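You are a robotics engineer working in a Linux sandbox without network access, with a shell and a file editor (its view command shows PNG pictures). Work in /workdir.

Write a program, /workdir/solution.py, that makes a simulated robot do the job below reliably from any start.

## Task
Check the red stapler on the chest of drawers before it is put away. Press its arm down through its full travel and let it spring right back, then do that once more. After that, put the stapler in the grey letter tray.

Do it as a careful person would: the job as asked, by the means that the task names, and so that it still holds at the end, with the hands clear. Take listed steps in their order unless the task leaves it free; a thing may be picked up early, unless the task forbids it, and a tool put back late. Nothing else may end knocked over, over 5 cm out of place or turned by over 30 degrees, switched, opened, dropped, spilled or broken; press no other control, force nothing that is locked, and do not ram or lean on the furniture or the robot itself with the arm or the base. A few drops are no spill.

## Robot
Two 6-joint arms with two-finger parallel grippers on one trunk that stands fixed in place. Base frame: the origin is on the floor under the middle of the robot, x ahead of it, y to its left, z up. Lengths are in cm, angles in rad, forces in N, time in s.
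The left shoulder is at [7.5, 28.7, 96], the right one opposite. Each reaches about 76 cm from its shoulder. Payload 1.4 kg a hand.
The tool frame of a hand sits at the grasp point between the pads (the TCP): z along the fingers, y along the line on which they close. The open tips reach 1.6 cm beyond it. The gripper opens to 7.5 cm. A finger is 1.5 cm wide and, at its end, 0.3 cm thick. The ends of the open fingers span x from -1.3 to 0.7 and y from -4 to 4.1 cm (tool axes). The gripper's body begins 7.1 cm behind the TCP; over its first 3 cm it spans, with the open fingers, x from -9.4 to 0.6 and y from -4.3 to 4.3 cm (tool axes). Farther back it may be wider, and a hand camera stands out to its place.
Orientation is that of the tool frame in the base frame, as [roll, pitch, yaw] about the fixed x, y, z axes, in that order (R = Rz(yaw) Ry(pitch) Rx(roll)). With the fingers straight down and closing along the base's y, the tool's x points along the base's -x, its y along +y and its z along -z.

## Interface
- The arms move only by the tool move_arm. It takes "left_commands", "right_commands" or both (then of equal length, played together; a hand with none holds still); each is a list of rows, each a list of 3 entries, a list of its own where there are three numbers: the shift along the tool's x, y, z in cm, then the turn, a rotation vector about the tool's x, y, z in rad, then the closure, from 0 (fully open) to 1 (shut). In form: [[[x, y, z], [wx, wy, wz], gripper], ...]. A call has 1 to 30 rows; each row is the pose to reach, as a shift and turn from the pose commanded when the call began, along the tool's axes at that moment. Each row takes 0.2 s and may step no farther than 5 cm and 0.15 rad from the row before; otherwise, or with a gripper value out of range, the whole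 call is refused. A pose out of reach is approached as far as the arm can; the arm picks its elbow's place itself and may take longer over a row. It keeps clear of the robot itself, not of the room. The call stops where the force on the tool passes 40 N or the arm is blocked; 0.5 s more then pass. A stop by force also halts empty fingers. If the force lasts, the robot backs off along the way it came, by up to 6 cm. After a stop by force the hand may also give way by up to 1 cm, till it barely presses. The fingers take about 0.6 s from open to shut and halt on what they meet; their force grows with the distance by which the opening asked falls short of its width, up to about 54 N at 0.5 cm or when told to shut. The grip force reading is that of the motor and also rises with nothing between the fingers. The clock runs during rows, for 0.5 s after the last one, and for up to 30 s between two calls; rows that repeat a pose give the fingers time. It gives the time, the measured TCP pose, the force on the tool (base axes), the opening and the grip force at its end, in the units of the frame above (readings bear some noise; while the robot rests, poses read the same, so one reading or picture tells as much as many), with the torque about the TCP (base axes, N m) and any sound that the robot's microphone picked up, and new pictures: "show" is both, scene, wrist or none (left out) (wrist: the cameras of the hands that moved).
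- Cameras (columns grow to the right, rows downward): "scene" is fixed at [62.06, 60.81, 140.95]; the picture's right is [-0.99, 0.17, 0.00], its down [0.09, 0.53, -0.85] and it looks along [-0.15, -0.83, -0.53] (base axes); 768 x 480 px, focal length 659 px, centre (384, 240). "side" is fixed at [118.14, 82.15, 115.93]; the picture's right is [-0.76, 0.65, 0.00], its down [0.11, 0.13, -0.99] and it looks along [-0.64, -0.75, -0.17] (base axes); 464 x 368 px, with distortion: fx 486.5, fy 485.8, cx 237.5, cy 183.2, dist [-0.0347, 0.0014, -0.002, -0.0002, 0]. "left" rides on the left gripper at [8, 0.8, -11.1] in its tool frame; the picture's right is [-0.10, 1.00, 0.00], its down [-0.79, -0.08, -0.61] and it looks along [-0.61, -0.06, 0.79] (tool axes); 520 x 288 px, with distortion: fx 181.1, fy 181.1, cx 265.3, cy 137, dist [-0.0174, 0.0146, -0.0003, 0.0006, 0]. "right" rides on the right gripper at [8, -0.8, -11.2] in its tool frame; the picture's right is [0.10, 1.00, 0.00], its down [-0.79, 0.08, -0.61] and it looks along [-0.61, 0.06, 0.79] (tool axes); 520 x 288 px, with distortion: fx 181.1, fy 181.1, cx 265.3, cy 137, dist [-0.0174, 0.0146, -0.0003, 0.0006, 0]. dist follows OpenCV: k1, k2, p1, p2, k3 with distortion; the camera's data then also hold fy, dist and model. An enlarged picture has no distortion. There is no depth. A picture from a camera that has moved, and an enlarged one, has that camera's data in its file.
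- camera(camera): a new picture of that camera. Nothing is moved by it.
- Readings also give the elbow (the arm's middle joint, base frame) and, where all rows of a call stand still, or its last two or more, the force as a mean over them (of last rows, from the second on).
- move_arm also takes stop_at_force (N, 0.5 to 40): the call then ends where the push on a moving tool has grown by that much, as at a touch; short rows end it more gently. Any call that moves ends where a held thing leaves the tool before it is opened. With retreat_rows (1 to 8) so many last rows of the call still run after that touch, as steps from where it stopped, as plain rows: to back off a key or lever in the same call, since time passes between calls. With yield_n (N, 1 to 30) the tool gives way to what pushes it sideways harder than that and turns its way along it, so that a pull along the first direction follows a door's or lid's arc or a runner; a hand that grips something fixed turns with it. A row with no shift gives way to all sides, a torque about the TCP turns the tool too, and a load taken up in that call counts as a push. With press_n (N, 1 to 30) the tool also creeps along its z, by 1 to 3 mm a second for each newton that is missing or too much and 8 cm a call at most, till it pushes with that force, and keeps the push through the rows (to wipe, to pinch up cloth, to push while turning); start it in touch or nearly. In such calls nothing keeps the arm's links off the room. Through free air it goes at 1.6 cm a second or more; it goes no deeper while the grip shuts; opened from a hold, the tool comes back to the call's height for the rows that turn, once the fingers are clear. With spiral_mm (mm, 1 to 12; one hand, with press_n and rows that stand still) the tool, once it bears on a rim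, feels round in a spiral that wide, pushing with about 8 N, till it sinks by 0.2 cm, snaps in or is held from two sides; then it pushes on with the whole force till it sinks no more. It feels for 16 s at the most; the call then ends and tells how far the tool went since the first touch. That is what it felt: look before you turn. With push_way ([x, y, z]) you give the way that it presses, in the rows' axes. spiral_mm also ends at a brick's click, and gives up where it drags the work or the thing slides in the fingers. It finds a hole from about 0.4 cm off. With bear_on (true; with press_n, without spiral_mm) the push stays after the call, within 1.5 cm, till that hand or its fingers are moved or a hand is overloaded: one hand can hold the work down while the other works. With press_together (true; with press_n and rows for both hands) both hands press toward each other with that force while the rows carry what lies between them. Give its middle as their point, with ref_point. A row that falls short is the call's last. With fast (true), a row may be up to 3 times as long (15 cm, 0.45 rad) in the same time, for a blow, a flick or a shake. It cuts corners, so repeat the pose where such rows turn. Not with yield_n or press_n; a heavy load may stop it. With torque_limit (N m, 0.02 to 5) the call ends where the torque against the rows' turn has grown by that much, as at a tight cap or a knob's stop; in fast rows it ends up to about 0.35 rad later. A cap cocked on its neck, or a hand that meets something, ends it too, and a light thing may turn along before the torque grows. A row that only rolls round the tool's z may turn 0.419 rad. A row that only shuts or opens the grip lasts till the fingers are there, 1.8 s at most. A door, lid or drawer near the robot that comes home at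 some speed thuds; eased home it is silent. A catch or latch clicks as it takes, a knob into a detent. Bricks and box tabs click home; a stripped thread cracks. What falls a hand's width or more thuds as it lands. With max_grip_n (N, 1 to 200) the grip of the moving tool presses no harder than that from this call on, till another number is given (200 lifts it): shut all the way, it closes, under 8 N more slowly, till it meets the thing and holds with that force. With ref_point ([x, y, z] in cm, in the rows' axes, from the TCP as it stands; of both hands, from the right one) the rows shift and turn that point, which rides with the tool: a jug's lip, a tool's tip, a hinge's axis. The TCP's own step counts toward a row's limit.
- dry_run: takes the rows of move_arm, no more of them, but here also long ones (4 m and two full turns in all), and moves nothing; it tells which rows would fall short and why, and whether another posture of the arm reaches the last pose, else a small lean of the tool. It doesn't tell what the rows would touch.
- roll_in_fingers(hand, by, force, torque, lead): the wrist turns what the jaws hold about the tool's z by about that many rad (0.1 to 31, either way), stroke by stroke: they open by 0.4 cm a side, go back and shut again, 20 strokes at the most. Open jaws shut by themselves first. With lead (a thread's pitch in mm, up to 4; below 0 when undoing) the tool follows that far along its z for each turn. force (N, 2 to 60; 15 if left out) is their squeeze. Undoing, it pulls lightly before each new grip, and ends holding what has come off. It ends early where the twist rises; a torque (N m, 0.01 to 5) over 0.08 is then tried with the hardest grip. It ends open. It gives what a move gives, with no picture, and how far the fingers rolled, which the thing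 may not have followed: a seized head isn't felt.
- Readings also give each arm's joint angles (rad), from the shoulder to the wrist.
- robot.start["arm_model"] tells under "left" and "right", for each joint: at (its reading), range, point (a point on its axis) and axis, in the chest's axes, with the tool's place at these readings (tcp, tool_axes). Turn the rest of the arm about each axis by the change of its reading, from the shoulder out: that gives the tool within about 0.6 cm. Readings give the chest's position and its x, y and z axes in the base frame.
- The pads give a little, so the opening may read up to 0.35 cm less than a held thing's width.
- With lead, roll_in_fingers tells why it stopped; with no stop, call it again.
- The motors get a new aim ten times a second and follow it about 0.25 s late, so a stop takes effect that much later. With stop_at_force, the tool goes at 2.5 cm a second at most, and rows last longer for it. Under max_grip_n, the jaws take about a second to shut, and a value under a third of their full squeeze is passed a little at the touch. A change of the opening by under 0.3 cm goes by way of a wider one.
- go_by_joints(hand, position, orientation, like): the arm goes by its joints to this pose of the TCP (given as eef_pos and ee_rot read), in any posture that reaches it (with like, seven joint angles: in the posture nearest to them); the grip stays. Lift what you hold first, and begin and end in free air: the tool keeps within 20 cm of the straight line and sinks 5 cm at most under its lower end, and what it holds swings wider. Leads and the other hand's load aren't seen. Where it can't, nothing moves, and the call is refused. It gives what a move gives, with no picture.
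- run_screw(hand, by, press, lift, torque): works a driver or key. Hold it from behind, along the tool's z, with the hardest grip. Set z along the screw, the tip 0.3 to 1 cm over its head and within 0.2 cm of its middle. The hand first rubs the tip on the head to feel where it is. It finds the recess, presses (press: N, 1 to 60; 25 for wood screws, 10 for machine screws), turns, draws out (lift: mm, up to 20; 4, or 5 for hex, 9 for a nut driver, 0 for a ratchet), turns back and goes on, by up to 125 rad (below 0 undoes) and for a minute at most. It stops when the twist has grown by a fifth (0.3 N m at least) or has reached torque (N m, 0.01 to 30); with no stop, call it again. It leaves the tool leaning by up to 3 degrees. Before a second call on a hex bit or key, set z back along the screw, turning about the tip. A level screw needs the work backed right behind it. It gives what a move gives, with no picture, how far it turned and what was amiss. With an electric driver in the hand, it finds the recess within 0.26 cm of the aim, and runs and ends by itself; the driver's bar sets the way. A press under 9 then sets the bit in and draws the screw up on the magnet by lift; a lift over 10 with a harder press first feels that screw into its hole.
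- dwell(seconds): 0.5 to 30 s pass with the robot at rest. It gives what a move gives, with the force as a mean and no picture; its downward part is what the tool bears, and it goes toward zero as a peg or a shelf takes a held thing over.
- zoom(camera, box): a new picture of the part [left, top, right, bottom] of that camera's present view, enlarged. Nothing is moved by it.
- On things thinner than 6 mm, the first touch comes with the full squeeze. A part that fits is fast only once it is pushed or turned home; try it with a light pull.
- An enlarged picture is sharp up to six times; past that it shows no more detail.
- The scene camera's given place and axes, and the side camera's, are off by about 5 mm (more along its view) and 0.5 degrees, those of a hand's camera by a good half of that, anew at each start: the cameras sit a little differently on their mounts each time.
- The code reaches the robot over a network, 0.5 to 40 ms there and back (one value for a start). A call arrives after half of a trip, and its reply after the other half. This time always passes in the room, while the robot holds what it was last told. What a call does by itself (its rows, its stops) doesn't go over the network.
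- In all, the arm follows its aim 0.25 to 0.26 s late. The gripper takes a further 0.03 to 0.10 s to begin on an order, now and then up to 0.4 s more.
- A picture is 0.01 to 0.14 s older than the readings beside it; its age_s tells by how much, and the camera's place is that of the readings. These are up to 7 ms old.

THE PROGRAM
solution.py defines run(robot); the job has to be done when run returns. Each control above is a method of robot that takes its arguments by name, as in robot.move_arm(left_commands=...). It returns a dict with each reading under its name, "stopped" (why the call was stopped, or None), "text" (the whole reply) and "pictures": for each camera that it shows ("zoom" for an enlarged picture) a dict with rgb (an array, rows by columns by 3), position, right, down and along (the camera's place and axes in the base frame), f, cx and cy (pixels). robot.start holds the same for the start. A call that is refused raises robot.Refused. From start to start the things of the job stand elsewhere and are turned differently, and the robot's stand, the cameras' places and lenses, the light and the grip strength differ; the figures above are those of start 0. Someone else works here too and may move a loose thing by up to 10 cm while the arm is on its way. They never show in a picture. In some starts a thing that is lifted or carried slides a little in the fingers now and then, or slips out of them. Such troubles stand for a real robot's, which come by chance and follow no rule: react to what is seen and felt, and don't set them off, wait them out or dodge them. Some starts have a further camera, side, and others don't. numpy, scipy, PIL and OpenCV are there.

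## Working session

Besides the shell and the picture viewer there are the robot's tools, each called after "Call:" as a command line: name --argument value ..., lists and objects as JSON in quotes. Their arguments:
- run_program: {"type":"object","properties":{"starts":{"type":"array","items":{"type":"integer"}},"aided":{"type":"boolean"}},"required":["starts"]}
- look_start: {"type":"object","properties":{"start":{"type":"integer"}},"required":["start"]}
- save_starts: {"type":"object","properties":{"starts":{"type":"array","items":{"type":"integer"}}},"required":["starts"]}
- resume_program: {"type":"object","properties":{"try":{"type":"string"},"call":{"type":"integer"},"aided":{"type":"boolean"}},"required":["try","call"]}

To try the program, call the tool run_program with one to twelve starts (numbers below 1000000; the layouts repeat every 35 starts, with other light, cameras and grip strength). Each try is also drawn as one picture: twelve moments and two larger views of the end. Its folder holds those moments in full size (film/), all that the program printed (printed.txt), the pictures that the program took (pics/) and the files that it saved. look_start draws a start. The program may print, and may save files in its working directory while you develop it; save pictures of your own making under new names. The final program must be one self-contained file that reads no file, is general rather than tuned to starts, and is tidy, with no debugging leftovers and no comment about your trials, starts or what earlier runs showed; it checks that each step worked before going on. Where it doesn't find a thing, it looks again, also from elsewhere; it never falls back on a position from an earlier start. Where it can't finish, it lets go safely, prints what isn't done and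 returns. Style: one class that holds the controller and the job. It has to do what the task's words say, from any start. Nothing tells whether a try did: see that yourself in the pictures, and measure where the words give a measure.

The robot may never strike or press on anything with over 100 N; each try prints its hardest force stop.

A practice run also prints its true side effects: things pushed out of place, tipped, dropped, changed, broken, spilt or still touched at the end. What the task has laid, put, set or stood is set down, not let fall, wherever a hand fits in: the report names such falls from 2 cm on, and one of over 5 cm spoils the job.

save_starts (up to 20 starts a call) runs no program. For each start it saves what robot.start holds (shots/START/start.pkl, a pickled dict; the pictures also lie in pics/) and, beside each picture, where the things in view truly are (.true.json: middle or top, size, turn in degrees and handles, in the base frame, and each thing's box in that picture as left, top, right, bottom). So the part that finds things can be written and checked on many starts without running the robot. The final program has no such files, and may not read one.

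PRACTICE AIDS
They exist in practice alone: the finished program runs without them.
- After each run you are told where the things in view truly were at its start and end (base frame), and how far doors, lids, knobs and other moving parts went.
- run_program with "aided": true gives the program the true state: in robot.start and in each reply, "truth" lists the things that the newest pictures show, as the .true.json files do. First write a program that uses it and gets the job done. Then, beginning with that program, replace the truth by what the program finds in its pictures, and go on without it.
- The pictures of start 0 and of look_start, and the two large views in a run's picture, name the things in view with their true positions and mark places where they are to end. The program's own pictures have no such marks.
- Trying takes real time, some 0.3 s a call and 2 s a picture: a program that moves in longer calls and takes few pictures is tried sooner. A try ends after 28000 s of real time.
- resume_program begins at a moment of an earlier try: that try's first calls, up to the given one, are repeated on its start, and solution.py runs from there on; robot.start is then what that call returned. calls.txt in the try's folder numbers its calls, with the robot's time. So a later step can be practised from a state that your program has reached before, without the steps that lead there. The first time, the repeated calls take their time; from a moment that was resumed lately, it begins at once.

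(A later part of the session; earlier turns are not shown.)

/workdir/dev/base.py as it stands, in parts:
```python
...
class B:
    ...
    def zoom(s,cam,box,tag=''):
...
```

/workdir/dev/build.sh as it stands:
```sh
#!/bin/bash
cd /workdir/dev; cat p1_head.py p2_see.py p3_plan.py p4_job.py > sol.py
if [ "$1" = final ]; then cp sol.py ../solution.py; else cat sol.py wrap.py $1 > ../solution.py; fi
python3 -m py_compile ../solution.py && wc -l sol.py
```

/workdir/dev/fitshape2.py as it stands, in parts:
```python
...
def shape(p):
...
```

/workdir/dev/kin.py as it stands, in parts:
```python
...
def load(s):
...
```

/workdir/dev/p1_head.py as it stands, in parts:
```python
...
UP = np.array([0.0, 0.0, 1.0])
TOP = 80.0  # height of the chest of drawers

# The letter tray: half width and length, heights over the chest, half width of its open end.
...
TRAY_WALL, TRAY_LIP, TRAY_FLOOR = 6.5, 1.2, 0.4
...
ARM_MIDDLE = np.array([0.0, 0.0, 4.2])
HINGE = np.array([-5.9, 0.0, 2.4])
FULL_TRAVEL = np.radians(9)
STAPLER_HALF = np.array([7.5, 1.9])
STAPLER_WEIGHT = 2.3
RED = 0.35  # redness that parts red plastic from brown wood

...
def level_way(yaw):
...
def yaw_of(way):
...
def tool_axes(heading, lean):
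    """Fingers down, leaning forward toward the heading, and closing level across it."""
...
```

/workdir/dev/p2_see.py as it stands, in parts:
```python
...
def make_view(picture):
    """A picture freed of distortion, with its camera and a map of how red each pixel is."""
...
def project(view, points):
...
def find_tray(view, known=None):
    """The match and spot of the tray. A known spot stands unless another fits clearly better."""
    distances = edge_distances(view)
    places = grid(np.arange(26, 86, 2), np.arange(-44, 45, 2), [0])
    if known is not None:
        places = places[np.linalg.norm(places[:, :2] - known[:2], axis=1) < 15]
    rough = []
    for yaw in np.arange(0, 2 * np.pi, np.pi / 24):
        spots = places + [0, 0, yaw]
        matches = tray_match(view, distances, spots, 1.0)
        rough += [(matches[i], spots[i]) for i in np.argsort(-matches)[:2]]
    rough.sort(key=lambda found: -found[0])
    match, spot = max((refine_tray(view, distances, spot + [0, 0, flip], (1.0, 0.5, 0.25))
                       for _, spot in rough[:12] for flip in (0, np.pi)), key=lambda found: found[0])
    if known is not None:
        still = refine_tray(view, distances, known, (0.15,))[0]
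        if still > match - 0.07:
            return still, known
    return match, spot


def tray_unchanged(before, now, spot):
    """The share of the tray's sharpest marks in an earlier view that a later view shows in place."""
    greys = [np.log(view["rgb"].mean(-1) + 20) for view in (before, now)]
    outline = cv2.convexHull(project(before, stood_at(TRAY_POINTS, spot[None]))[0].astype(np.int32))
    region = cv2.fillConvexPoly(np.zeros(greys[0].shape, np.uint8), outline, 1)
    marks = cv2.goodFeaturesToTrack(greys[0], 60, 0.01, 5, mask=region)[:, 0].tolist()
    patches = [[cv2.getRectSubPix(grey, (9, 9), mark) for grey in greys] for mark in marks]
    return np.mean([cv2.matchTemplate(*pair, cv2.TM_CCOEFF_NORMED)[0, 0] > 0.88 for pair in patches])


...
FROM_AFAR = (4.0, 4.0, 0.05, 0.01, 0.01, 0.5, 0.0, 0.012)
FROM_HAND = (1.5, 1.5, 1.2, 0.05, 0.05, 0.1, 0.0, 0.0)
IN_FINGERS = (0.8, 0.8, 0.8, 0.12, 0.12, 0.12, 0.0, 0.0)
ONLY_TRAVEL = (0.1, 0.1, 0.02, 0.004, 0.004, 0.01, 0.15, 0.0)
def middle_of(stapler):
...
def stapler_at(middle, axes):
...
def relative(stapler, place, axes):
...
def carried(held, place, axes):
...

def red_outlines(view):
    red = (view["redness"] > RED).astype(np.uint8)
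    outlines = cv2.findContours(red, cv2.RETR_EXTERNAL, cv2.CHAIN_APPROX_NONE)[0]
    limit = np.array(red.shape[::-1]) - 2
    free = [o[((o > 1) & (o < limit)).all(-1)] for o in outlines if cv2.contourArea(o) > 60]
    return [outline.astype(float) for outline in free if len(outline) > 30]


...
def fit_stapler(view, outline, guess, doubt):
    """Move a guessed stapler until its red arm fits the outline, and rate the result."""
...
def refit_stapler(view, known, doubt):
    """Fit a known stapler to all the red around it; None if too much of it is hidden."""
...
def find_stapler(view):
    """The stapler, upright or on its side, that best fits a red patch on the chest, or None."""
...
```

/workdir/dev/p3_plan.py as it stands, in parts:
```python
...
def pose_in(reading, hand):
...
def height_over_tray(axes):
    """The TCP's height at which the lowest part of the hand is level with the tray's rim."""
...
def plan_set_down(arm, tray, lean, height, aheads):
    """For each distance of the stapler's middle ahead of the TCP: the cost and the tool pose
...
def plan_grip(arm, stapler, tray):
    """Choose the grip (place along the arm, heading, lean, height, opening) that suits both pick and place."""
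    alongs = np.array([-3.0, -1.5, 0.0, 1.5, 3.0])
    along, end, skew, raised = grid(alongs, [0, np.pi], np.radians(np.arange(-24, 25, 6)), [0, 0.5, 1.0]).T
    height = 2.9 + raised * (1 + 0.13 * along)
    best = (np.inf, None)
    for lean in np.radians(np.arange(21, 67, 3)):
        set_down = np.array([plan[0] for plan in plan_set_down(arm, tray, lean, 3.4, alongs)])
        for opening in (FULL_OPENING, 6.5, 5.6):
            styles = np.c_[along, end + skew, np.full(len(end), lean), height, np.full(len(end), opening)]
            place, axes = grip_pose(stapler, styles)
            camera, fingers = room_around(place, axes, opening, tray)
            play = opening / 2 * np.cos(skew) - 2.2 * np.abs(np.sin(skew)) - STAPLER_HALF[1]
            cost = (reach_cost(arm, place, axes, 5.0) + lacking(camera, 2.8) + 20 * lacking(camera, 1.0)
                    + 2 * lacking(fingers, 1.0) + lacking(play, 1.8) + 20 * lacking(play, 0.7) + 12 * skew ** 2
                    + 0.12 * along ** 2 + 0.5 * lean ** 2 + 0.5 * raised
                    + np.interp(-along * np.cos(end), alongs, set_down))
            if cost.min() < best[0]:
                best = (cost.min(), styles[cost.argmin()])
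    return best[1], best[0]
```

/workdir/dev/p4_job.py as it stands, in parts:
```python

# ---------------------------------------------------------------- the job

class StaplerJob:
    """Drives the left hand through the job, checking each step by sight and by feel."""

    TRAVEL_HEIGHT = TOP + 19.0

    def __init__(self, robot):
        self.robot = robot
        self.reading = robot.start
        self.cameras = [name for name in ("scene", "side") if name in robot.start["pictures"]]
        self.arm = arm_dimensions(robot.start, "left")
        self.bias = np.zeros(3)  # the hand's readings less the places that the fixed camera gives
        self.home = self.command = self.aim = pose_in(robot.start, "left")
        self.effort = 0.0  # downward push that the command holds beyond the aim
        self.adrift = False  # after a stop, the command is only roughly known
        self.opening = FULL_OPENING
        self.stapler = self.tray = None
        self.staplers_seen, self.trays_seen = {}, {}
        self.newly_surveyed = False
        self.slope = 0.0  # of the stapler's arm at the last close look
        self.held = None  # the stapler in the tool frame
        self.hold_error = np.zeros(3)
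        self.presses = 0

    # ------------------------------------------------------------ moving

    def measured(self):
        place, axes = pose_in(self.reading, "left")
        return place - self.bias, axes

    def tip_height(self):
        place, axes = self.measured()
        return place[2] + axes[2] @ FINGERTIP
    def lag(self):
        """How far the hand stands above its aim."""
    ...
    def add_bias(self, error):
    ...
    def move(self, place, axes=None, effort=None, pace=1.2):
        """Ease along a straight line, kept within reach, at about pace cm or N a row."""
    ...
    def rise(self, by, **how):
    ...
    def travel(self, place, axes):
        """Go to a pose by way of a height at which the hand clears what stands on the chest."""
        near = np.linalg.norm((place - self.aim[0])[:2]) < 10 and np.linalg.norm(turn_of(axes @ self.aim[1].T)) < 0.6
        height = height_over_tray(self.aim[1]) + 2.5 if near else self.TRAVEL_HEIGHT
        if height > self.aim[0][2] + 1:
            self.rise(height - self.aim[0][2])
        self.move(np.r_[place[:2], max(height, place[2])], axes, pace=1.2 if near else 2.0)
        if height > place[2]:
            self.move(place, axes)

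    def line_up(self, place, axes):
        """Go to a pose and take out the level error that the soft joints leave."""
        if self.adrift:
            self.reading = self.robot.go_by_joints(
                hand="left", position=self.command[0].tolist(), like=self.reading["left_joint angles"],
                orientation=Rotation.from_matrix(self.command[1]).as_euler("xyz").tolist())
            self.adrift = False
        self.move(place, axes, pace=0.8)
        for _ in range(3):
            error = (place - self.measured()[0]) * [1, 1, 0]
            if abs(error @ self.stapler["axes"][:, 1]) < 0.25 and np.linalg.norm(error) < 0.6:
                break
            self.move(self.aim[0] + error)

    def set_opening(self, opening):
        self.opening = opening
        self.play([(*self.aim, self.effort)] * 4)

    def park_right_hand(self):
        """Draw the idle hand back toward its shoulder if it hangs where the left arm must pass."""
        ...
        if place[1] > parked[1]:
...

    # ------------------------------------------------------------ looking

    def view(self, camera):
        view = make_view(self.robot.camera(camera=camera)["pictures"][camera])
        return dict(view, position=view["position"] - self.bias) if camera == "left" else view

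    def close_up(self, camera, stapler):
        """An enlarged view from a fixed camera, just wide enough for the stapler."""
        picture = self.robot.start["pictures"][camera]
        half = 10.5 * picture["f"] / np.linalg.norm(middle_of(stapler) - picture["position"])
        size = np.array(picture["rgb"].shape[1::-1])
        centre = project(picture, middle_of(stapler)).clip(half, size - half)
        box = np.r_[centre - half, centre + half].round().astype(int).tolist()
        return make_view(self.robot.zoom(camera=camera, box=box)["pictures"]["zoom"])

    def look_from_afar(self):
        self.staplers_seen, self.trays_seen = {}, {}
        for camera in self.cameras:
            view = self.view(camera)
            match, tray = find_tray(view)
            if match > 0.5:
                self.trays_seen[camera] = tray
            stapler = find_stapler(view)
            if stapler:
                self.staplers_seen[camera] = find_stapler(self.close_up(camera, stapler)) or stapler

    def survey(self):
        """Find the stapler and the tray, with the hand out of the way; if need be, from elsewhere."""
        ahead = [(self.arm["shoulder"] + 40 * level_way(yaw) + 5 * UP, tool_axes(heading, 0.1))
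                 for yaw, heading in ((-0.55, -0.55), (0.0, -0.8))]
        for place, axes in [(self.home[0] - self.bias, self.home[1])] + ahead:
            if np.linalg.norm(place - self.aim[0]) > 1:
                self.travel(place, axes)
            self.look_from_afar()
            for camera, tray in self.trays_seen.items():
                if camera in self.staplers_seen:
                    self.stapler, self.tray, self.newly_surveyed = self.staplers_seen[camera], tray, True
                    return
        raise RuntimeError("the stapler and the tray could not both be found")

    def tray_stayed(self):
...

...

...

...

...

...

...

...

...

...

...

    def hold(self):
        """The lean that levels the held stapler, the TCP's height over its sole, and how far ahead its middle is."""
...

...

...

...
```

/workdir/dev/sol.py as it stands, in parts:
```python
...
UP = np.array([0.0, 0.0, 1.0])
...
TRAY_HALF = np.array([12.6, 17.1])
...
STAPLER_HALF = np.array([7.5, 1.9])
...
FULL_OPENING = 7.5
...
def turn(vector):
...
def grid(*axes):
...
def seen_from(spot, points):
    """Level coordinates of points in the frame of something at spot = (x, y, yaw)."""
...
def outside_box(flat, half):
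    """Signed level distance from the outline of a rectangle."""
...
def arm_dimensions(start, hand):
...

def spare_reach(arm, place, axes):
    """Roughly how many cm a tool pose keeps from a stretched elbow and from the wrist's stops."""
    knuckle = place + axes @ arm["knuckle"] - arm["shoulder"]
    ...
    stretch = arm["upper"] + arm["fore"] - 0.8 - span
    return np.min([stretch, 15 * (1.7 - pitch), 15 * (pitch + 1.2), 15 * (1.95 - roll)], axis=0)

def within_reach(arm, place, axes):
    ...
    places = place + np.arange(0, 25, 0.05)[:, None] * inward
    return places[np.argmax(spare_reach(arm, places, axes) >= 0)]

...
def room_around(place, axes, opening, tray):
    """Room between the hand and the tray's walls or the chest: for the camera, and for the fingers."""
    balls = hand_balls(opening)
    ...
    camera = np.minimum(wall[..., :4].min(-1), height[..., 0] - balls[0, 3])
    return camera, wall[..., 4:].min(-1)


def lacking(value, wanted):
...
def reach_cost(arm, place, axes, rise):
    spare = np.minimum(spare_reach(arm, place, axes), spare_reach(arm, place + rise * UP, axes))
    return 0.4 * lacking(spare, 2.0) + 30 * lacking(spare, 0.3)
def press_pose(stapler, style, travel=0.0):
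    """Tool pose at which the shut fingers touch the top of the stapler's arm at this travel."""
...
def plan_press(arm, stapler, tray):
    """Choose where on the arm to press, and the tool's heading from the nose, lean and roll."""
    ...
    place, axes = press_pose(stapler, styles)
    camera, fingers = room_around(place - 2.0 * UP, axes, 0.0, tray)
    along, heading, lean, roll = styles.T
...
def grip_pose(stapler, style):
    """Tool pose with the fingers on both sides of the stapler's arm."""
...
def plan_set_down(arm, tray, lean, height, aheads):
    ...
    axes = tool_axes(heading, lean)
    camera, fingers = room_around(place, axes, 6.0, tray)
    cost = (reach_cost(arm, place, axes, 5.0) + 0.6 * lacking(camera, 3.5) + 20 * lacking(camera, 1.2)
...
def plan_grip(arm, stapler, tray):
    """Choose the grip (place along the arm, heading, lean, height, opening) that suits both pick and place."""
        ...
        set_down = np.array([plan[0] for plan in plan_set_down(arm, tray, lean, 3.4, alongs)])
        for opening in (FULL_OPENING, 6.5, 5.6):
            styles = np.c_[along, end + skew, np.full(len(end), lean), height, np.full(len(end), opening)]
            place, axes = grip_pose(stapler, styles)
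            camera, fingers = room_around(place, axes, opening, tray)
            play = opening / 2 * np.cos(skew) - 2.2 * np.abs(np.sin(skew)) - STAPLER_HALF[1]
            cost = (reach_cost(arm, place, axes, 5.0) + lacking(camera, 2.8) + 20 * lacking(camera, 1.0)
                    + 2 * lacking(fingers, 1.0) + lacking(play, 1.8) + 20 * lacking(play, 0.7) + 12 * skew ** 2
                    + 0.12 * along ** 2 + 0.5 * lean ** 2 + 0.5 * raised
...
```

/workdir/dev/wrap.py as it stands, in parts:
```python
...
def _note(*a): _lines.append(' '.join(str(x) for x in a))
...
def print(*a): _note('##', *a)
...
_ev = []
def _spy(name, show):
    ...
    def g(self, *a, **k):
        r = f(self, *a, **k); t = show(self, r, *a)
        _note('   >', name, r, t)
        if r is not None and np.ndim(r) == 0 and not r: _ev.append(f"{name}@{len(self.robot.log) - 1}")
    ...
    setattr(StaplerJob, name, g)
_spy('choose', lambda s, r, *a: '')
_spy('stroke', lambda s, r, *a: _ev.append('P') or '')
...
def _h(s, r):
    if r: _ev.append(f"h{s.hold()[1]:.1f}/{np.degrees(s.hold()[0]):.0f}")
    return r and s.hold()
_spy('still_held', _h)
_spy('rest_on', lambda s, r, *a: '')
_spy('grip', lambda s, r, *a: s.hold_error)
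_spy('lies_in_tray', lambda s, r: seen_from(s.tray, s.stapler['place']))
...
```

```bash
cd /workdir/dev && cp p4_job.py p4_v2.py && cp p3_plan.py p3_v2.py && python3 - <<'EOF'
import re
p=open('p3_plan.py').read()
p=p.replace('''def spare_reach(arm, place, axes):
    """Roughly how many cm a tool pose keeps from a stretched elbow and from the wrist's stops."""''','''def spare_reach(arm, place, axes):
    """Roughly how many cm a tool pose keeps from a stretched elbow, and from each of the wrist's stops."""''')
p=p.replace("return np.min([stretch, 15 * (1.7 - pitch), 15 * (pitch + 1.2), 15 * (1.95 - roll)], axis=0)","return np.array([stretch, 15 * (1.7 - pitch), 15 * (pitch + 1.2), 15 * (1.95 - roll)])")
p=p.replace("spare_reach(arm, places, axes) >= 0","spare_reach(arm, places, axes)[0] >= 0")
p=p.replace("spare = np.minimum(spare_reach(arm, place, axes), spare_reach(arm, place + rise * UP, axes))","spare = np.minimum(spare_reach(arm, place, axes), spare_reach(arm, place + rise * UP, axes)).min(0)")
p=p.replace('''    """Room between the hand and the tray's walls or the chest: for the camera, and for the fingers."""''','''    """Room between the hand and the tray's walls or the chest: for the camera, the fingers and their tips.
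    A tip's room is negative if a wall stands between it and the TCP."""''')
p=p.replace('''    return camera, wall[..., 4:].min(-1)
''','''    own_side = np.sign(outside_box(seen_from(tray, place), TRAY_HALF))
    tips = (own_side[..., None] * beside[..., balls[:, 2] > 0]).min(-1) - 0.35
    return camera, wall[..., 4:].min(-1), tips
''')
p=p.replace("camera, fingers = room_around(place - 2.0 * UP","camera, fingers, _ = room_around(place - 2.0 * UP")
p=p.replace("camera, fingers = room_around(place, axes, 6.0","camera, fingers, _ = room_around(place, axes, 6.0")
open('p3_plan.py','w').write(p)
EOF
cat > tsim.py <<'EOF'
from kin import *
from sol import *
import sys
from multiprocessing import Pool
np.set_printoptions(precision=1,suppress=True,linewidth=200)
def case(k):
    rng=np.random.default_rng(k);s=k%35
    d,th=load(s);arm=arm_dimensions(d,'left');st=th['stapler'];t=th['letter tray']
    tray=np.r_[t['centre'][:2],np.radians(t['yaw'])]
    while True:
        a=rng.uniform(0,7);sh=rng.uniform(3,10)*np.array([np.cos(a),np.sin(a),0])
        S=dict(place=np.r_[st['centre'][:2],80]+sh,axes=turn(UP*np.radians(st['yaw']+180+rng.uniform(-15,15))))
        c=grid(np.linspace(-1,1,9),[-1,1],[0])*np.r_[STAPLER_HALF,0]@S['axes'].T+S['place']
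        gap=outside_box(seen_from(tray,c),TRAY_HALF).min()-.15
        if gap>.5 and np.abs(seen_from(tray,c)[:,1]).max()<20:break
    a,c0=plan_press(arm,S,tray);p,R=press_pose(S,a)
    o=f"{k} L{s} {S['place'][:2]} gap{gap:.1f} P {a[0]} {np.degrees(a[1:]).round().astype(int)} c{c0:.1f} r{spare_reach(arm,p+3*UP,R).min():.1f} {np.array(room_around(p-2*UP,R,0,tray))[:2]}"
    g,c1=plan_grip(arm,S,tray);p,R=grip_pose(S,g)
    o+=f" G {g[0]} {np.degrees(g[1:3]).round().astype(int)} {g[3:]} c{c1:.1f} r{spare_reach(arm,p+5*UP,R).min():.1f} {np.array(room_around(p,R,g[4],tray))}"
    return c0,c1,o
if __name__=='__main__':
    R=Pool(2).map(case,range(int(sys.argv[1])))
    C=np.array([r[:2] for r in R]);print([(t,(C>t).mean(0).round(3).tolist()) for t in (3,6,12,25,50)])
    for r in R:
        if max(r[:2])>float(sys.argv[2]):print(r[2])
EOF
python3 - <<'EOF'
p=open('/workdir/dev/p3_plan.py').read()
p=p.replace("camera, fingers = room_around(place, axes, opening, tray)\n            play","camera, fingers, tips = room_around(place, axes, opening, tray)\n            play")
p=p.replace("for opening in (FULL_OPENING, 6.5, 5.6):","for opening in (FULL_OPENING, 6.5, 5.6, 4.9):")
p=p.replace("+ 2 * lacking(fingers, 1.0) + lacking(play, 1.8) + 20 * lacking(play, 0.7) + 12 * skew ** 2","+ 2 * lacking(fingers, 1.0) + 12 * lacking(tips, 1.0)\n                    + lacking(play, 1.8) + 20 * lacking(play, 0.7) + 12 * skew ** 2")
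open('/workdir/dev/p3_plan.py','w').write(p)
EOF
./build.sh && time OMP_NUM_THREADS=1 python3 tsim.py 140 12
```

```text
905 sol.py
Still running in the background as job /tmp/bash_jobs.1000/7dd7b9dd9bc5 (pid 3376).
```

```bash
kill -- -$(cat /tmp/bash_jobs.1000/7dd7b9dd9bc5/pid); cd /workdir/dev && python3 -c "
from kin import *
from sol import *
for s in range(35):
    d,th=load(s);st=th['stapler'];t=th['letter tray']
    tray=np.r_[t['centre'][:2],np.radians(t['yaw'])]
    print(s,seen_from(tray,np.array(st['centre'])).round(1),(st['yaw']-t['yaw'])%180, end=' | ')
"
```

```text
0 [-21.    8.5] 102.0 | 1 [ 19.6 -10.1] 64.0 | 2 [-17.8  -5.1] 94.0 | 3 [ 2.7 24.7] 172.0 | 4 [-18.3   4.4] 93.0 | 5 [-20.3  -2.6] 90.0 | 6 [-19.2  -7.5] 113.0 | 7 [-23.5   8.7] 52.0 | 8 [-22.6  -9.3] 66.0 | 9 [-20.9 -15.3] 136.0 | 10 [23.1 -0.6] 105.0 | 11 [-20.8  -0.1] 129.0 | 12 [ 15.  -22.9] 7.0 | 13 [-16.2 -22. ] 103.0 | 14 [16.8 12.7] 83.0 | 15 [-19.4  -9.3] 120.0 | 16 [-16.9 -12.8] 85.0 | 17 [-19.9  -2.2] 86.0 | 18 [22.3 10.4] 92.0 | 19 [20.7  4.1] 100.0 | 20 [ 11.8 -23.2] 17.0 | 21 [-22.6  -5.3] 74.0 | 22 [-20.2  -4.1] 113.0 | 23 [23.2  2.4] 61.0 | 24 [-23.3  -5.2] 88.0 | 25 [-18.2 -19.1] 92.0 | 26 [18.2 22.3] 87.0 | 27 [-20.7 -13.9] 87.0 | 28 [-19.4  19. ] 83.0 | 29 [22.1 16.8] 103.0 | 30 [ 18.4 -11.6] 70.0 | 31 [-18.2 -13.2] 79.0 | 32 [-19.8 -16. ] 68.0 | 33 [-20.8   2.8] 71.0 | 34 [-19.2 -10.3] 72.0 | 
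```

```bash
cd /workdir/dev && sed -i 's/ and np.abs(seen_from(tray,c)\[:,1\]).max()<20//' tsim.py && time OMP_NUM_THREADS=1 timeout 500 python3 tsim.py 140 12
```

```text
[(3, [0.079, 0.307]), (6, [0.007, 0.171]), (12, [0.0, 0.086]), (25, [0.0, 0.05]), (50, [0.0, 0.029])]
26 L26 [64.5 -0.1] gap1.1 P 4.0 [180  51   0] c0.8 r2.2 [4.1 2.6] G 3.0 [180  51] [3.6 4.9] c12.3 r1.2 [ 2.7 -0.2  0.4]
45 L10 [78.   8.8] gap6.3 P 4.0 [180  60  25] c2.2 r0.8 [2.7 1.7] G 3.0 [180  63] [4.3 7.5] c86.2 r-0.5 [0.3 2.2 6.4]
65 L30 [76.6 10.3] gap3.9 P 4.0 [180  57 -25] c1.5 r1.5 [2.8 6.6] G 3.0 [174  60] [4.3 7.5] c20.4 r0.2 [1.1 2.5 2.5]
76 L6 [72.7 -1.2] gap3.7 P 4.0 [160  60  25] c2.2 r2.0 [2.7 1.1] G 3.0 [174  60] [4.3 6.5] c26.1 r-0.1 [0.9 0.8 4.5]
81 L11 [75.3  3.1] gap9.7 P 1.75 [330  72  50] c9.1 r0.3 [1.8 8.8] G -3.0 [-24  60] [3.5 7.5] c76.0 r-0.8 [ 0.3  6.7 10.8]
100 L30 [79.7 11. ] gap4.7 P 4.0 [180  63 -50] c2.8 r1.7 [2.9 6.2] G 3.0 [162  63] [4.3 7.5] c183.6 r-1.6 [0.3 2.1 2.1]
105 L0 [60.6 -0.9] gap0.7 P 4.0 [350  54   0] c1.1 r1.6 [3.3 1.6] G 3.0 [ 0 48] [4.3 4.9] c17.0 r0.3 [ 1.5 -0.7  0.4]
108 L3 [75.   7.2] gap6.8 P 3.25 [20 69 50] c5.1 r0.3 [2.7 3.7] G -3.0 [24 60] [3.5 7.5] c59.1 r-0.5 [0.3 4.8 7.2]
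113 L8 [69.9  9.9] gap7.9 P 4.0 [200  60  25] c2.0 r2.0 [ 2.7 13.2] G 3.0 [204  57] [3.6 7.5] c22.8 r-0.3 [ 1.1 10.4 11. ]
115 L10 [74.1  5.4] gap1.9 P 4.0 [200  57 -25] c2.0 r2.3 [2.8 1.2] G 3.0 [174  57] [4.3 5.6] c15.3 r-0.0 [ 1.5 -0.1  2.1]
126 L21 [71.8 10.7] gap11.6 P 4.0 [20 66 50] c3.3 r2.2 [3.4 8.6] G -3.0 [24 60] [3.5 7.5] c37.1 r0.2 [ 0.3 12.7 14.1]
138 L33 [76.4 10.3] gap11.0 P 4.0 [190  60  25] c2.0 r1.1 [ 2.7 12.2] G 3.0 [204  60] [4.3 7.5] c35.4 r-0.3 [ 1.1  9.1 11.8]
real	0m52.014s
user	1m29.001s
sys	0m11.604s
```

```bash
cd /workdir/dev && sed -i 's/alongs = np.array(\[-3.0, -1.5, 0.0, 1.5, 3.0\])/alongs = np.linspace(-4.5, 4.5, 7)/' p3_plan.py && sed -i 's/if still > match - 0.07:/if still > match - 0.1:/' p2_see.py && python3 - <<'EOF'
p=open('p2_see.py').read()
p=p.replace('''"""The share of the tray's sharpest marks in an earlier view that a later view shows in place."""''','''"""Whether a later view still shows a fair share of the tray's sharpest marks just where they were."""''')
p=p.replace("[0, 0] > 0.88 for pair in patches])","[0, 0] > 0.88 for pair in patches]) > 0.2")
open('p2_see.py','w').write(p)
p=open('p4_job.py').read()
head=p[:p.index("    # ------------------------------------------------------------ moving")]
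moving=p[len(head):p.index("    # ------------------------------------------------------------ looking")]
head='''

# ---------------------------------------------------------------- the job

class StaplerJob:
    """Drives the left hand through the job, checking each step by sight and by feel."""

    def __init__(self, robot):
        self.robot = robot
        self.reading = robot.start
        self.cameras = [name for name in ("scene", "side") if name in robot.start["pictures"]]
        self.arm = arm_dimensions(robot.start, "left")
        self.bias = np.zeros(3)  # the hand's readings less the places that the fixed camera gives
        self.home = self.command = self.aim = pose_in(robot.start, "left")
        self.effort = 0.0  # downward push that the command holds beyond the aim
        self.adrift = False  # after a stop, the command is only roughly known
        self.opening = FULL_OPENING
        self.stapler = self.tray = None
        self.staplers_seen, self.trays_seen = {}, {}  # by each fixed camera
        self.camera_errors = {name: np.zeros(3) for name in self.cameras}
        self.newly_surveyed = False
        self.slope = 0.0  # of the stapler's arm at the last close look
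        self.held = self.first_held = None  # the stapler as seen in the tool frame
        self.hold = self.first_hold = None  # see hold_of
        self.presses = 0

'''
moving=moving.replace("self.TRAVEL_HEIGHT","TRAVEL_HEIGHT")
moving=moving.replace('''    def set_opening(self''','''    def sink_to(self, height):
        """Lower the hand by degrees; False if something holds it up."""
        for _ in range(6):
            missing = self.measured()[0][2] - height
            if missing < 0.45 or not self.rise(-min(missing, 2.8), pace=0.6) or self.lag() > 2.6:
                break
        return self.measured()[0][2] - height < 0.9

    def set_opening(self''')
rest='''    # ------------------------------------------------------------ looking

    def view(self, camera):
        view = make_view(self.robot.camera(camera=camera)["pictures"][camera])
        return dict(view, position=view["position"] - self.bias) if camera == "left" else view

    def close_up(self, camera, stapler):
        """An enlarged view from a fixed camera, just wide enough for the stapler."""
        picture = self.robot.start["pictures"][camera]
        half = 10.5 * picture["f"] / np.linalg.norm(middle_of(stapler) - picture["position"])
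        size = np.array(picture["rgb"].shape[1::-1])
        centre = project(picture, middle_of(stapler)).clip(half, size - half)
        box = np.r_[centre - half, centre + half].round().astype(int).tolist()
        return make_view(self.robot.zoom(camera=camera, box=box)["pictures"]["zoom"])

    def locate_stapler(self):
        """Find the stapler with the fixed cameras, or else with the hand's; False if none shows it."""
        self.staplers_seen = {}
        for camera in self.cameras:
            rough = find_stapler(self.view(camera))
            if rough:
                self.staplers_seen[camera] = find_stapler(self.close_up(camera, rough)) or rough
        found = next(iter(self.staplers_seen.values()), None) or find_stapler(self.view("left"))
        for camera, seen in self.staplers_seen.items():
            self.camera_errors[camera] = (middle_of(seen) - middle_of(found)) * LEVEL
        self.stapler, self.newly_surveyed = found or self.stapler, bool(self.staplers_seen)
        return found is not None

    def locate_tray(self, least_match=0.55):
        """Bring the tray's spot up to date; False if no camera shows it well enough."""
        views = {}
        for camera in self.cameras:
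            views[camera] = self.view(camera)
            if camera in self.trays_seen and tray_unchanged(*self.trays_seen[camera], views[camera]):
                return True
        found = {}
        for camera, view in views.items():
            known = self.trays_seen[camera][0] if camera in self.trays_seen else None
            match, spot = find_tray(view, known)
            if match > least_match:
                found[camera] = (spot, view)
        if found:
            camera = next(iter(found))
            self.trays_seen, self.tray = found, found[camera][0] - self.camera_errors[camera]
        return bool(found)

    def tray_stayed(self):
        was = self.tray
        return self.locate_tray() and np.linalg.norm(np.r_[(self.tray - was)[:2], 15 * np.sin(self.tray[2] - was[2])]) < 1.0

    def survey(self):
        """Find the stapler and the tray, with the hand out of the way; if need be, from elsewhere."""
        others = [(self.arm["shoulder"] + out * level_way(yaw) + 6 * UP, tool_axes(heading, 0.1))
                  for out, yaw, heading in ((24, 0.1, 0.1), (40, -0.55, -0.55), (40, 0.0, -0.8))]
        vantages = [(self.home[0] - self.bias, self.home[1])] + others
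        for least_match in (0.6, 0.48):
            for place, axes in vantages:
                if np.linalg.norm(place - self.aim[0]) > 1:
                    self.park_right_hand()
                    self.travel(place, axes)
                if self.locate_stapler() and self.locate_tray(least_match):
                    return
        raise RuntimeError("the stapler and the tray could not both be found")

    def fit_from_hand(self, guess, doubt):
        view = self.view("left")
        fits = [fit_stapler(view, outline, guess, doubt) for outline in red_outlines(view)]
        fits = [fit for fit in fits if fit["filled"] > 0.7 and fit["on_edge"] > 0.55]
        return min(fits, key=lambda fit: fit["cost"], default=None)

    def look_closely(self):
        """Match hand and stapler through the hand's camera; False if the stapler is not where it was."""
        was, axes = middle_of(self.stapler), self.stapler["axes"]
        fit = self.fit_from_hand(stapler_at(was, axes), FROM_HAND)
        if not fit or fit["axes"][:, 0] @ axes[:, 0] < np.cos(0.25) or np.linalg.norm(middle_of(fit) - was) > 6:
            return False
        error, first = middle_of(fit) - was, self.newly_surveyed
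        if not first:  # from close by, the view says least about the place along the stapler's length
            error = error - 0.6 * axes[:, 0] * (error @ axes[:, 0])
        of_hand = error if first else error * UP
        self.add_bias(of_hand)
        self.stapler = stapler_at(was + error - of_hand, turn(UP * yaw_of(fit["axes"][:, 0])))
        self.slope, self.newly_surveyed = fit["axes"][2, 0], False
        return np.linalg.norm(error[:2]) < (2.4 if first else 1.4)

    def travel_seen(self, pressed):
        """The most travel that these fixed cameras' views show against new ones, or None if it was hidden."""
        travels = []
        for camera, view in pressed.items():
            known = self.staplers_seen[camera]
            at_rest = refit_stapler(self.close_up(camera, known), known, FROM_AFAR)
            down = at_rest and refit_stapler(view, at_rest, ONLY_TRAVEL)
            if down:
                travels.append(down["travel"])
        return max(travels, default=None)

    def choose(self, plan):
        style, cost = plan(self.arm, self.stapler, self.tray)
        if cost > 300:
            raise RuntimeError("the stapler stands where the hand cannot get at it")
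        return style

    def hover(self, pose_of, style, height):
        """Line the hand up over the stapler by sight; False if the stapler has been moved."""
        for _ in range(3):
            place, axes = pose_of(self.stapler, style)
            self.line_up(place + height * UP, axes)
            if not self.look_closely():
                return False
            if abs((pose_of(self.stapler, style)[0] - self.measured()[0]) @ self.stapler["axes"][:, 1]) < 0.3:
                break
        return True

    def approach(self, plan, pose_of, height):
        """Bring the hand over the stapler, starting over whenever something has been moved meanwhile."""
        for _ in range(8):
            axes = pose_of(self.stapler, self.choose(plan))[1]
            lookout = self.stapler["place"] - 3.0 * level_way(yaw_of(axes[:, 2]))
            self.opening = FULL_OPENING
            self.travel(np.r_[lookout[:2], height_over_tray(axes) + 4.0], axes)
            if self.look_closely() and self.tray_stayed():
                style = self.choose(plan)
                self.opening = style[4] if plan is plan_grip else 0.0
                if self.hover(pose_of, style, height):
                    return style
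            self.survey()
        raise RuntimeError("the hand could not be lined up with the stapler")

    # ------------------------------------------------------------ pressing

    def press_twice(self):
        style = None
        for _ in range(6):
            if style is None:
                style = self.approach(plan_press, press_pose, 1.6)
            at_rest = self.slope
            went_through = self.stroke(style)
            in_place = self.look_closely()
            if in_place and at_rest - self.slope > 0.7 * FULL_TRAVEL:
                raise RuntimeError("the stapler's arm did not spring back")
            self.presses += went_through
            if not (in_place and (self.presses == 2 or self.hover(press_pose, style, 1.6))):
                self.survey()
                style = None
            if self.presses == 2:
                return
        raise RuntimeError("the stapler's arm did not go through its travel")

    def stroke(self, style):
        """Press the arm down to its stop, no harder than it takes, and lift off; True if it went all the way."""
        touch, axes = press_pose(self.stapler, style)
        bottom = press_pose(self.stapler, style, FULL_TRAVEL)[0]
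        correction = (self.aim[0] - self.measured()[0]) * LEVEL
        heard = stalled = False
        for step in range(6):
            height = self.tip_height()
            free = self.move(bottom + correction, axes, PRESS_TORQUE / (style[0] - HINGE[0]) * (1 + 0.17 * step), 1.0)
            stalled = heard or step > 2 and height - self.tip_height() < 0.15
            heard = heard or "thud" in self.reading["text"]
            on_arm = -1.5 < self.measured()[0][2] - bottom[2] < 2.0
            if stalled or not (free and on_arm):
                break
        pressed = {} if heard else {name: self.close_up(name, seen) for name, seen in self.staplers_seen.items()}
        self.move(touch + correction + 3.5 * UP, axes, effort=0.0, pace=1.6)
        travel = self.travel_seen(pressed)
        return bool(heard or on_arm and stalled if travel is None else travel > 0.88 * FULL_TRAVEL)

    # ------------------------------------------------------------ putting away

    def still_held(self):
        """Feel whether the stapler is between the fingers, and see whether it has slid there."""
        if not 2.4 < self.reading["left_grip_width"] < 4.6:
            self.held = None
            return False
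        fit = self.fit_from_hand(carried(self.held, *self.measured()), IN_FINGERS)
        if fit:
            self.held = relative(fit, *self.measured())
            self.first_held = self.first_held or self.held
            slide = hold_of(self.held) - hold_of(self.first_held)
            self.hold = self.first_hold + slide * (np.abs(slide) > [0.12, 0.7, 0.7])
        return True

    def grip(self):
        style = self.approach(plan_grip, grip_pose, 4.8)
        if not (self.sink_to(grip_pose(self.stapler, style)[0][2]) and self.look_closely()):
            return False
        self.set_opening(0.0)
        self.held, self.first_held = relative(self.stapler, *self.measured()), None
        self.hold = self.first_hold = hold_of(self.held)
        return self.still_held()

    def comes_free(self):
        """Try a small lift, and put the stapler back if the tray comes along."""
        self.rise(self.lag() + 2.0, effort=-STAPLER_WEIGHT, pace=0.8)
        if not self.still_held():
            return False
        if self.tray_stayed():
            return True
        self.rest_on(self.stapler["place"][2])
        return False

    def lift_clear(self):
        """Raise the stapler over the tray's rim, and higher again if it slides down in the fingers."""
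        for _ in range(3):
            missing = TOP + TRAY_WALL + 4.5 + self.hold[1] - self.aim[0][2]
            if missing < 0.8:
                break
            self.rise(missing, effort=-STAPLER_WEIGHT)
            if not self.still_held():
                return False
        return True

    def resting_pose(self):
        lean, height, ahead = self.hold
        return plan_set_down(self.arm, self.tray, lean, height, [ahead])[0][1:]

    def carry(self):
        """Bring the stapler into the tray and rest it on the floor there; False if it was lost."""
        origin, frame = self.aim
        for attempt in range(5):
            if not self.lift_clear():
                return False
            if attempt:
                self.move(np.r_[origin[:2], self.aim[0][2]], frame)
                self.locate_tray(0.48)
            place, axes = self.resting_pose()
            self.move(np.r_[place[:2], self.aim[0][2]], axes, pace=1.6)
            if not self.still_held():
                return False
            if not self.tray_stayed():
                continue
            place, axes = self.resting_pose()
            self.move(place + 2.0 * UP, axes, pace=0.9)
            if not self.still_held():
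                return False
            if self.lag() < 2.4 and self.tray_stayed() and self.rest_on(TOP + TRAY_FLOOR):
                return True
        raise RuntimeError("the stapler could not be brought down in the tray")

    def rest_on(self, level):
        """Lower the stapler till its weight is taken over; False if that was not at this level."""
        self.rise(level + self.hold[1] - self.aim[0][2], effort=0.0, pace=0.6)
        for _ in range(4):
            height = self.tip_height()
            self.rise(0.0, effort=self.effort + 0.9)
            if height - self.tip_height() < 0.35:
                break
        return self.lag() < 2.0

    def let_go(self):
        if self.held:
            left = carried(self.held, *self.measured())
            self.stapler = stapler_at(np.r_[middle_of(left)[:2], TOP + TRAY_FLOOR + ARM_MIDDLE[2]],
                                      turn(UP * yaw_of(left["axes"][:, 0])))
        self.set_opening(self.opening or 6.2)
        self.held = None
        self.rise(max(TOP + 13.0 - self.aim[0][2], 0.0), effort=0.0, pace=1.0)

    def lies_in_tray(self):
        corners = grid([-1, 1], [-1, 1], [0]) * np.r_[STAPLER_HALF, 0] @ self.stapler["axes"].T + self.stapler["place"]
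        return outside_box(seen_from(self.tray, corners), TRAY_HALF).max() < 0

    def put_away(self):
        for _ in range(6):
            set_down = self.grip() and self.comes_free() and self.carry()
            self.let_go()
            if set_down and self.look_closely():
                self.travel(self.home[0] - self.bias, self.home[1])
                if self.tray_stayed() and self.lies_in_tray():
                    return
            self.survey()
            if set_down and self.lies_in_tray():
                return
        raise RuntimeError("the stapler could not be carried into the tray")

    def run(self):
        try:
            self.survey()
            self.park_right_hand()
            self.press_twice()
            self.put_away()
            print("Done: the stapler was pressed twice and lies in the letter tray.")
        except (RuntimeError, self.robot.Refused) as problem:
            print(f"Stopped: {problem}")


def run(robot):
    StaplerJob(robot).run()
'''
open('p4_job.py','w').write(head+moving.replace("* [1, 1, 0]","* LEVEL")+rest)
p=open('p1_head.py').read()
p=p.replace('''TOP = 80.0  # height of the chest of drawers
''','''LEVEL = np.array([1.0, 1.0, 0.0])
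TOP = 80.0  # height of the chest of drawers
TRAVEL_HEIGHT = TOP + 19.0  # the hand clears what stands on the chest
''')
p=p.replace('''STAPLER_WEIGHT = 2.3
''','''STAPLER_WEIGHT = 2.3  # N
PRESS_TORQUE = 50.0  # N cm about the hinge, to begin with
''')
open('p1_head.py','w').write(p)
p=open('p2_see.py').read()
p=p.replace("def tray_unchanged(before, now, spot):","def tray_unchanged(spot, before, now):")
p=p.replace('''def red_outlines(view):''','''def hold_of(held):
    """The tool's lean that levels a held stapler, the TCP's height over its sole, and how far ahead its middle is."""
    fingers = held["axes"][2]
    along, _, height = -held["place"] @ held["axes"]
    return np.array([np.arctan2(abs(fingers[0]), -fingers[2]), height, -along * np.sign(fingers[0])])


def red_outlines(view):''')
open('p2_see.py','w').write(p)
p=open('wrap.py').read()
p=p.replace("s.hold()","s.hold").replace("lambda s, r, *a: s.hold_error","lambda s, r, *a: ''")
p=p.replace('''    if r: _ev.append(f"h{s.hold[1]:.1f}/{np.degrees(s.hold[0]):.0f}")''','''    e = r and f"h{s.hold[1]:.1f}/{np.degrees(s.hold[0]):.0f}"
    if e and e not in _ev: _ev.append(e)''')
p=p.replace("_spy('rest_on'","_spy('sink_to', lambda s, r, *a: '')\n_spy('locate_tray', lambda s, r, *a: '')\n_spy('locate_stapler', lambda s, r, *a: '')\n_spy('rest_on'")
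p=p.replace("        _note('   >', name, r, t)","        if name not in ('locate_tray', 'locate_stapler', 'sink_to', 'tray_stayed') or not r: _note('   >', name, r, t)")
open('wrap.py','w').write(p)
EOF
./build.sh
```

```text
950 sol.py
```

Call:
run_program --starts '[25,16,4,1,3,7]' --aided true

```text
start 25: the program ran to its end; ended at 78 s after 57 calls; force stops 0; side effects: none; picture: runs/012_start25/film.png
truly, at the start (base frame, cm): stapler arm middle [57.6, 13.7, 84.1], turned to -0.0 degrees (shut 0.0, open 9.0); stapler middle [57.6, 13.9, 81.6], turned -62.0 degrees; tray top [49.6, -11.3, 80.4], turned -154.0 degrees; letter tray middle [49.6, -11.3, 83.2], turned -154.0 degrees
truly, at the end (base frame, cm): stapler arm middle [49.1, -12.8, 84.5], turned to -0.0 degrees (shut 0.0, open 9.0); stapler middle [49.0, -12.7, 82.0], turned -39.0 degrees; tray top [49.6, -11.3, 80.4], turned -154.0 degrees; letter tray middle [49.6, -11.3, 83.2], turned -154.0 degrees
truly, parts that move: stapler arm turns from 0 (shut) to 9 (open) degrees: -0 at the start, -0 to 9 on the way, -0 at the end; top chest drawer slides from 0 (shut) to 343 (open) mm: 0 at the start, 0 to 0 on the way, 0 at the end; dial turns from 0 (shut) to 355 (open) degrees: 0 at the start, 0 to 0 on the way, 0 at the end; second chest drawer slides from 0 (shut) to 343 (open) mm: 0 at the start, 0 to 0 on the way, 0 at the end
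## Done P P h2.3/43

start 16: the program ran to its end; ended at 89 s after 65 calls; force stops 0; side effects: none; picture: runs/012_start16/film.png
truly, at the start (base frame, cm): stapler arm middle [58.2, 2.9, 84.1], turned to -0.0 degrees (shut 0.0, open 9.0); stapler middle [58.3, 2.8, 81.6], turned 130.0 degrees; tray top [55.4, -18.2, 80.4], turned -135.0 degrees; letter tray middle [55.4, -18.2, 83.2], turned -135.0 degrees
truly, at the end (base frame, cm): stapler arm middle [52.6, -14.4, 84.5], turned to -0.0 degrees (shut 0.0, open 9.0); stapler middle [52.7, -14.5, 82.0], turned 135.0 degrees; tray top [55.4, -18.2, 80.4], turned -135.0 degrees; letter tray middle [55.4, -18.2, 83.2], turned -135.0 degrees
truly, parts that move: stapler arm turns from 0 (shut) to 9 (open) degrees: -0 at the start, -0 to 9 on the way, -0 at the end; top chest drawer slides from 0 (shut) to 343 (open) mm: 0 at the start, 0 to 0 on the way, 0 at the end; dial turns from 0 (shut) to 355 (open) degrees: 0 at the start, 0 to 0 on the way, 0 at the end; second chest drawer slides from 0 (shut) to 343 (open) mm: 0 at the start, 0 to 0 on the way, 0 at the end
## Done look_closely@10 P P h4.2/46

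start 4: the program ran to its end; ended at 294 s after 186 calls; force stops 0; side effects: none; picture: runs/012_start4/film.png
truly, at the start (base frame, cm): stapler arm middle [64.4, 0.0, 84.1], turned to -0.0 degrees (shut 0.0, open 9.0); stapler middle [64.5, -0.1, 81.6], turned 135.0 degrees; tray top [48.0, -9.1, 80.4], turned -138.0 degrees; letter tray middle [48.0, -9.1, 83.2], turned -138.0 degrees; cream paper creaser middle [62.7, 15.6, 80.3], turned 138.0 degrees
truly, at the end (base frame, cm): stapler arm middle [64.4, -0.1, 84.1], turned to -0.0 degrees (shut 0.0, open 9.0); stapler middle [64.5, -0.2, 81.6], turned 136.0 degrees; tray top [47.0, -9.4, 80.4], turned -136.0 degrees; letter tray middle [47.0, -9.4, 83.2], turned -136.0 degrees; cream paper creaser middle [62.7, 15.6, 80.3], turned 138.0 degrees
truly, parts that move: stapler arm turns from 0 (shut) to 9 (open) degrees: -0 at the start, -0 to 8.7 on the way, -0 at the end; dial turns from 0 (shut) to 355 (open) degrees: 0 at the start, 0 to 0 on the way, 0 at the end; top chest drawer slides from 0 (shut) to 343 (open) mm: 0 at the start, 0 to 0 on the way, 0 at the end; second chest drawer slides from 0 (shut) to 343 (open) mm: 0 at the start, 0 to 0 on the way, 0 at the end
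## Stopped: the hand could not be lined up with the stapler look_closely@11 P P look_closely@36 sink_to@53 grip@53 sink_to@72 grip@72 look_closely@88 look_closely@101 look_closely@114 look_closely@127 look_closely@140 look_closely@153 look_closely@166 look_closely@179 STOP@27 STOP@34 STOP@38

start 1: the program ran to its end; ended at 69 s after 54 calls; force stops 0; side effects: none; picture: runs/012_start1/film.png
truly, at the start (base frame, cm): stapler arm middle [63.0, 10.5, 84.1], turned to -0.0 degrees (shut 0.0, open 9.0); stapler middle [62.9, 10.6, 81.6], turned -47.0 degrees; tray top [46.4, -4.1, 80.4], turned 69.0 degrees; letter tray middle [46.4, -4.1, 83.2], turned 69.0 degrees
truly, at the end (base frame, cm): stapler arm middle [47.4, -5.1, 84.5], turned to -0.0 degrees (shut 0.0, open 9.0); stapler middle [47.3, -5.0, 82.0], turned -48.0 degrees; tray top [46.4, -4.1, 80.4], turned 69.0 degrees; letter tray middle [46.4, -4.1, 83.2], turned 69.0 degrees
truly, parts that move: stapler arm turns from 0 (shut) to 9 (open) degrees: -0 at the start, -0 to 9 on the way, -0 at the end; dial turns from 0 (shut) to 355 (open) degrees: 0 at the start, 0 to 0 on the way, 0 at the end; top chest drawer slides from 0 (shut) to 343 (open) mm: 0 at the start, 0 to 0 on the way, 0 at the end; second chest drawer slides from 0 (shut) to 343 (open) mm: 0 at the start, 0 to 0 on the way, 0 at the end
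## Done P P h2.0/46 h2.8/46

start 3: the program ran to its end; ended at 78 s after 57 calls; force stops 0; side effects: none; picture: runs/012_start3/film.png
truly, at the start (base frame, cm): stapler arm middle [67.8, 9.4, 84.1], turned to -0.0 degrees (shut 0.0, open 9.0); stapler middle [67.9, 9.3, 81.6], turned 133.0 degrees; tray top [50.3, -8.2, 80.4], turned -39.0 degrees; letter tray middle [50.3, -8.2, 83.2], turned -39.0 degrees
truly, at the end (base frame, cm): stapler arm middle [50.7, -9.9, 84.5], turned to -0.0 degrees (shut 0.0, open 9.0); stapler middle [50.7, -10.0, 82.0], turned 87.0 degrees; tray top [50.2, -8.3, 80.4], turned -39.0 degrees; letter tray middle [50.2, -8.3, 83.2], turned -39.0 degrees
truly, parts that move: stapler arm turns from 0 (shut) to 9 (open) degrees: -0 at the start, -0 to 9 on the way, -0 at the end; dial turns from 0 (shut) to 355 (open) degrees: 0 at the start, 0 to 0 on the way, 0 at the end; top chest drawer slides from 0 (shut) to 343 (open) mm: 0 at the start, 0 to 0 on the way, 0 at the end; second chest drawer slides from 0 (shut) to 343 (open) mm: 0 at the start, 0 to 0 on the way, 0 at the end
## Done P P h3.6/52

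start 7: the program ran to its end; ended at 77 s after 58 calls; force stops 0; side effects: none; picture: runs/012_start7/film.png
truly, at the start (base frame, cm): stapler arm middle [63.3, 14.1, 84.1], turned to -0.0 degrees (shut 0.0, open 9.0); stapler middle [63.4, 14.0, 81.6], turned 135.0 degrees; tray top [51.9, -8.3, 80.4], turned -97.0 degrees; letter tray middle [51.9, -8.3, 83.2], turned -97.0 degrees
truly, at the end (base frame, cm): stapler arm middle [51.2, -10.0, 84.5], turned to -0.0 degrees (shut 0.0, open 9.0); stapler middle [51.3, -10.1, 82.0], turned 138.0 degrees; tray top [51.9, -8.3, 80.4], turned -97.0 degrees; letter tray middle [51.9, -8.3, 83.2], turned -97.0 degrees
truly, parts that move: stapler arm turns from 0 (shut) to 9 (open) degrees: -0 at the start, -0 to 9 on the way, -0 at the end; dial turns from 0 (shut) to 355 (open) degrees: 0 at the start, 0 to 0 on the way, 0 at the end; top chest drawer slides from 0 (shut) to 343 (open) mm: 0 at the start, 0 to 0 on the way, 0 at the end; second chest drawer slides from 0 (shut) to 343 (open) mm: 0 at the start, 0 to 0 on the way, 0 at the end
## Done P P h3.2/43
```

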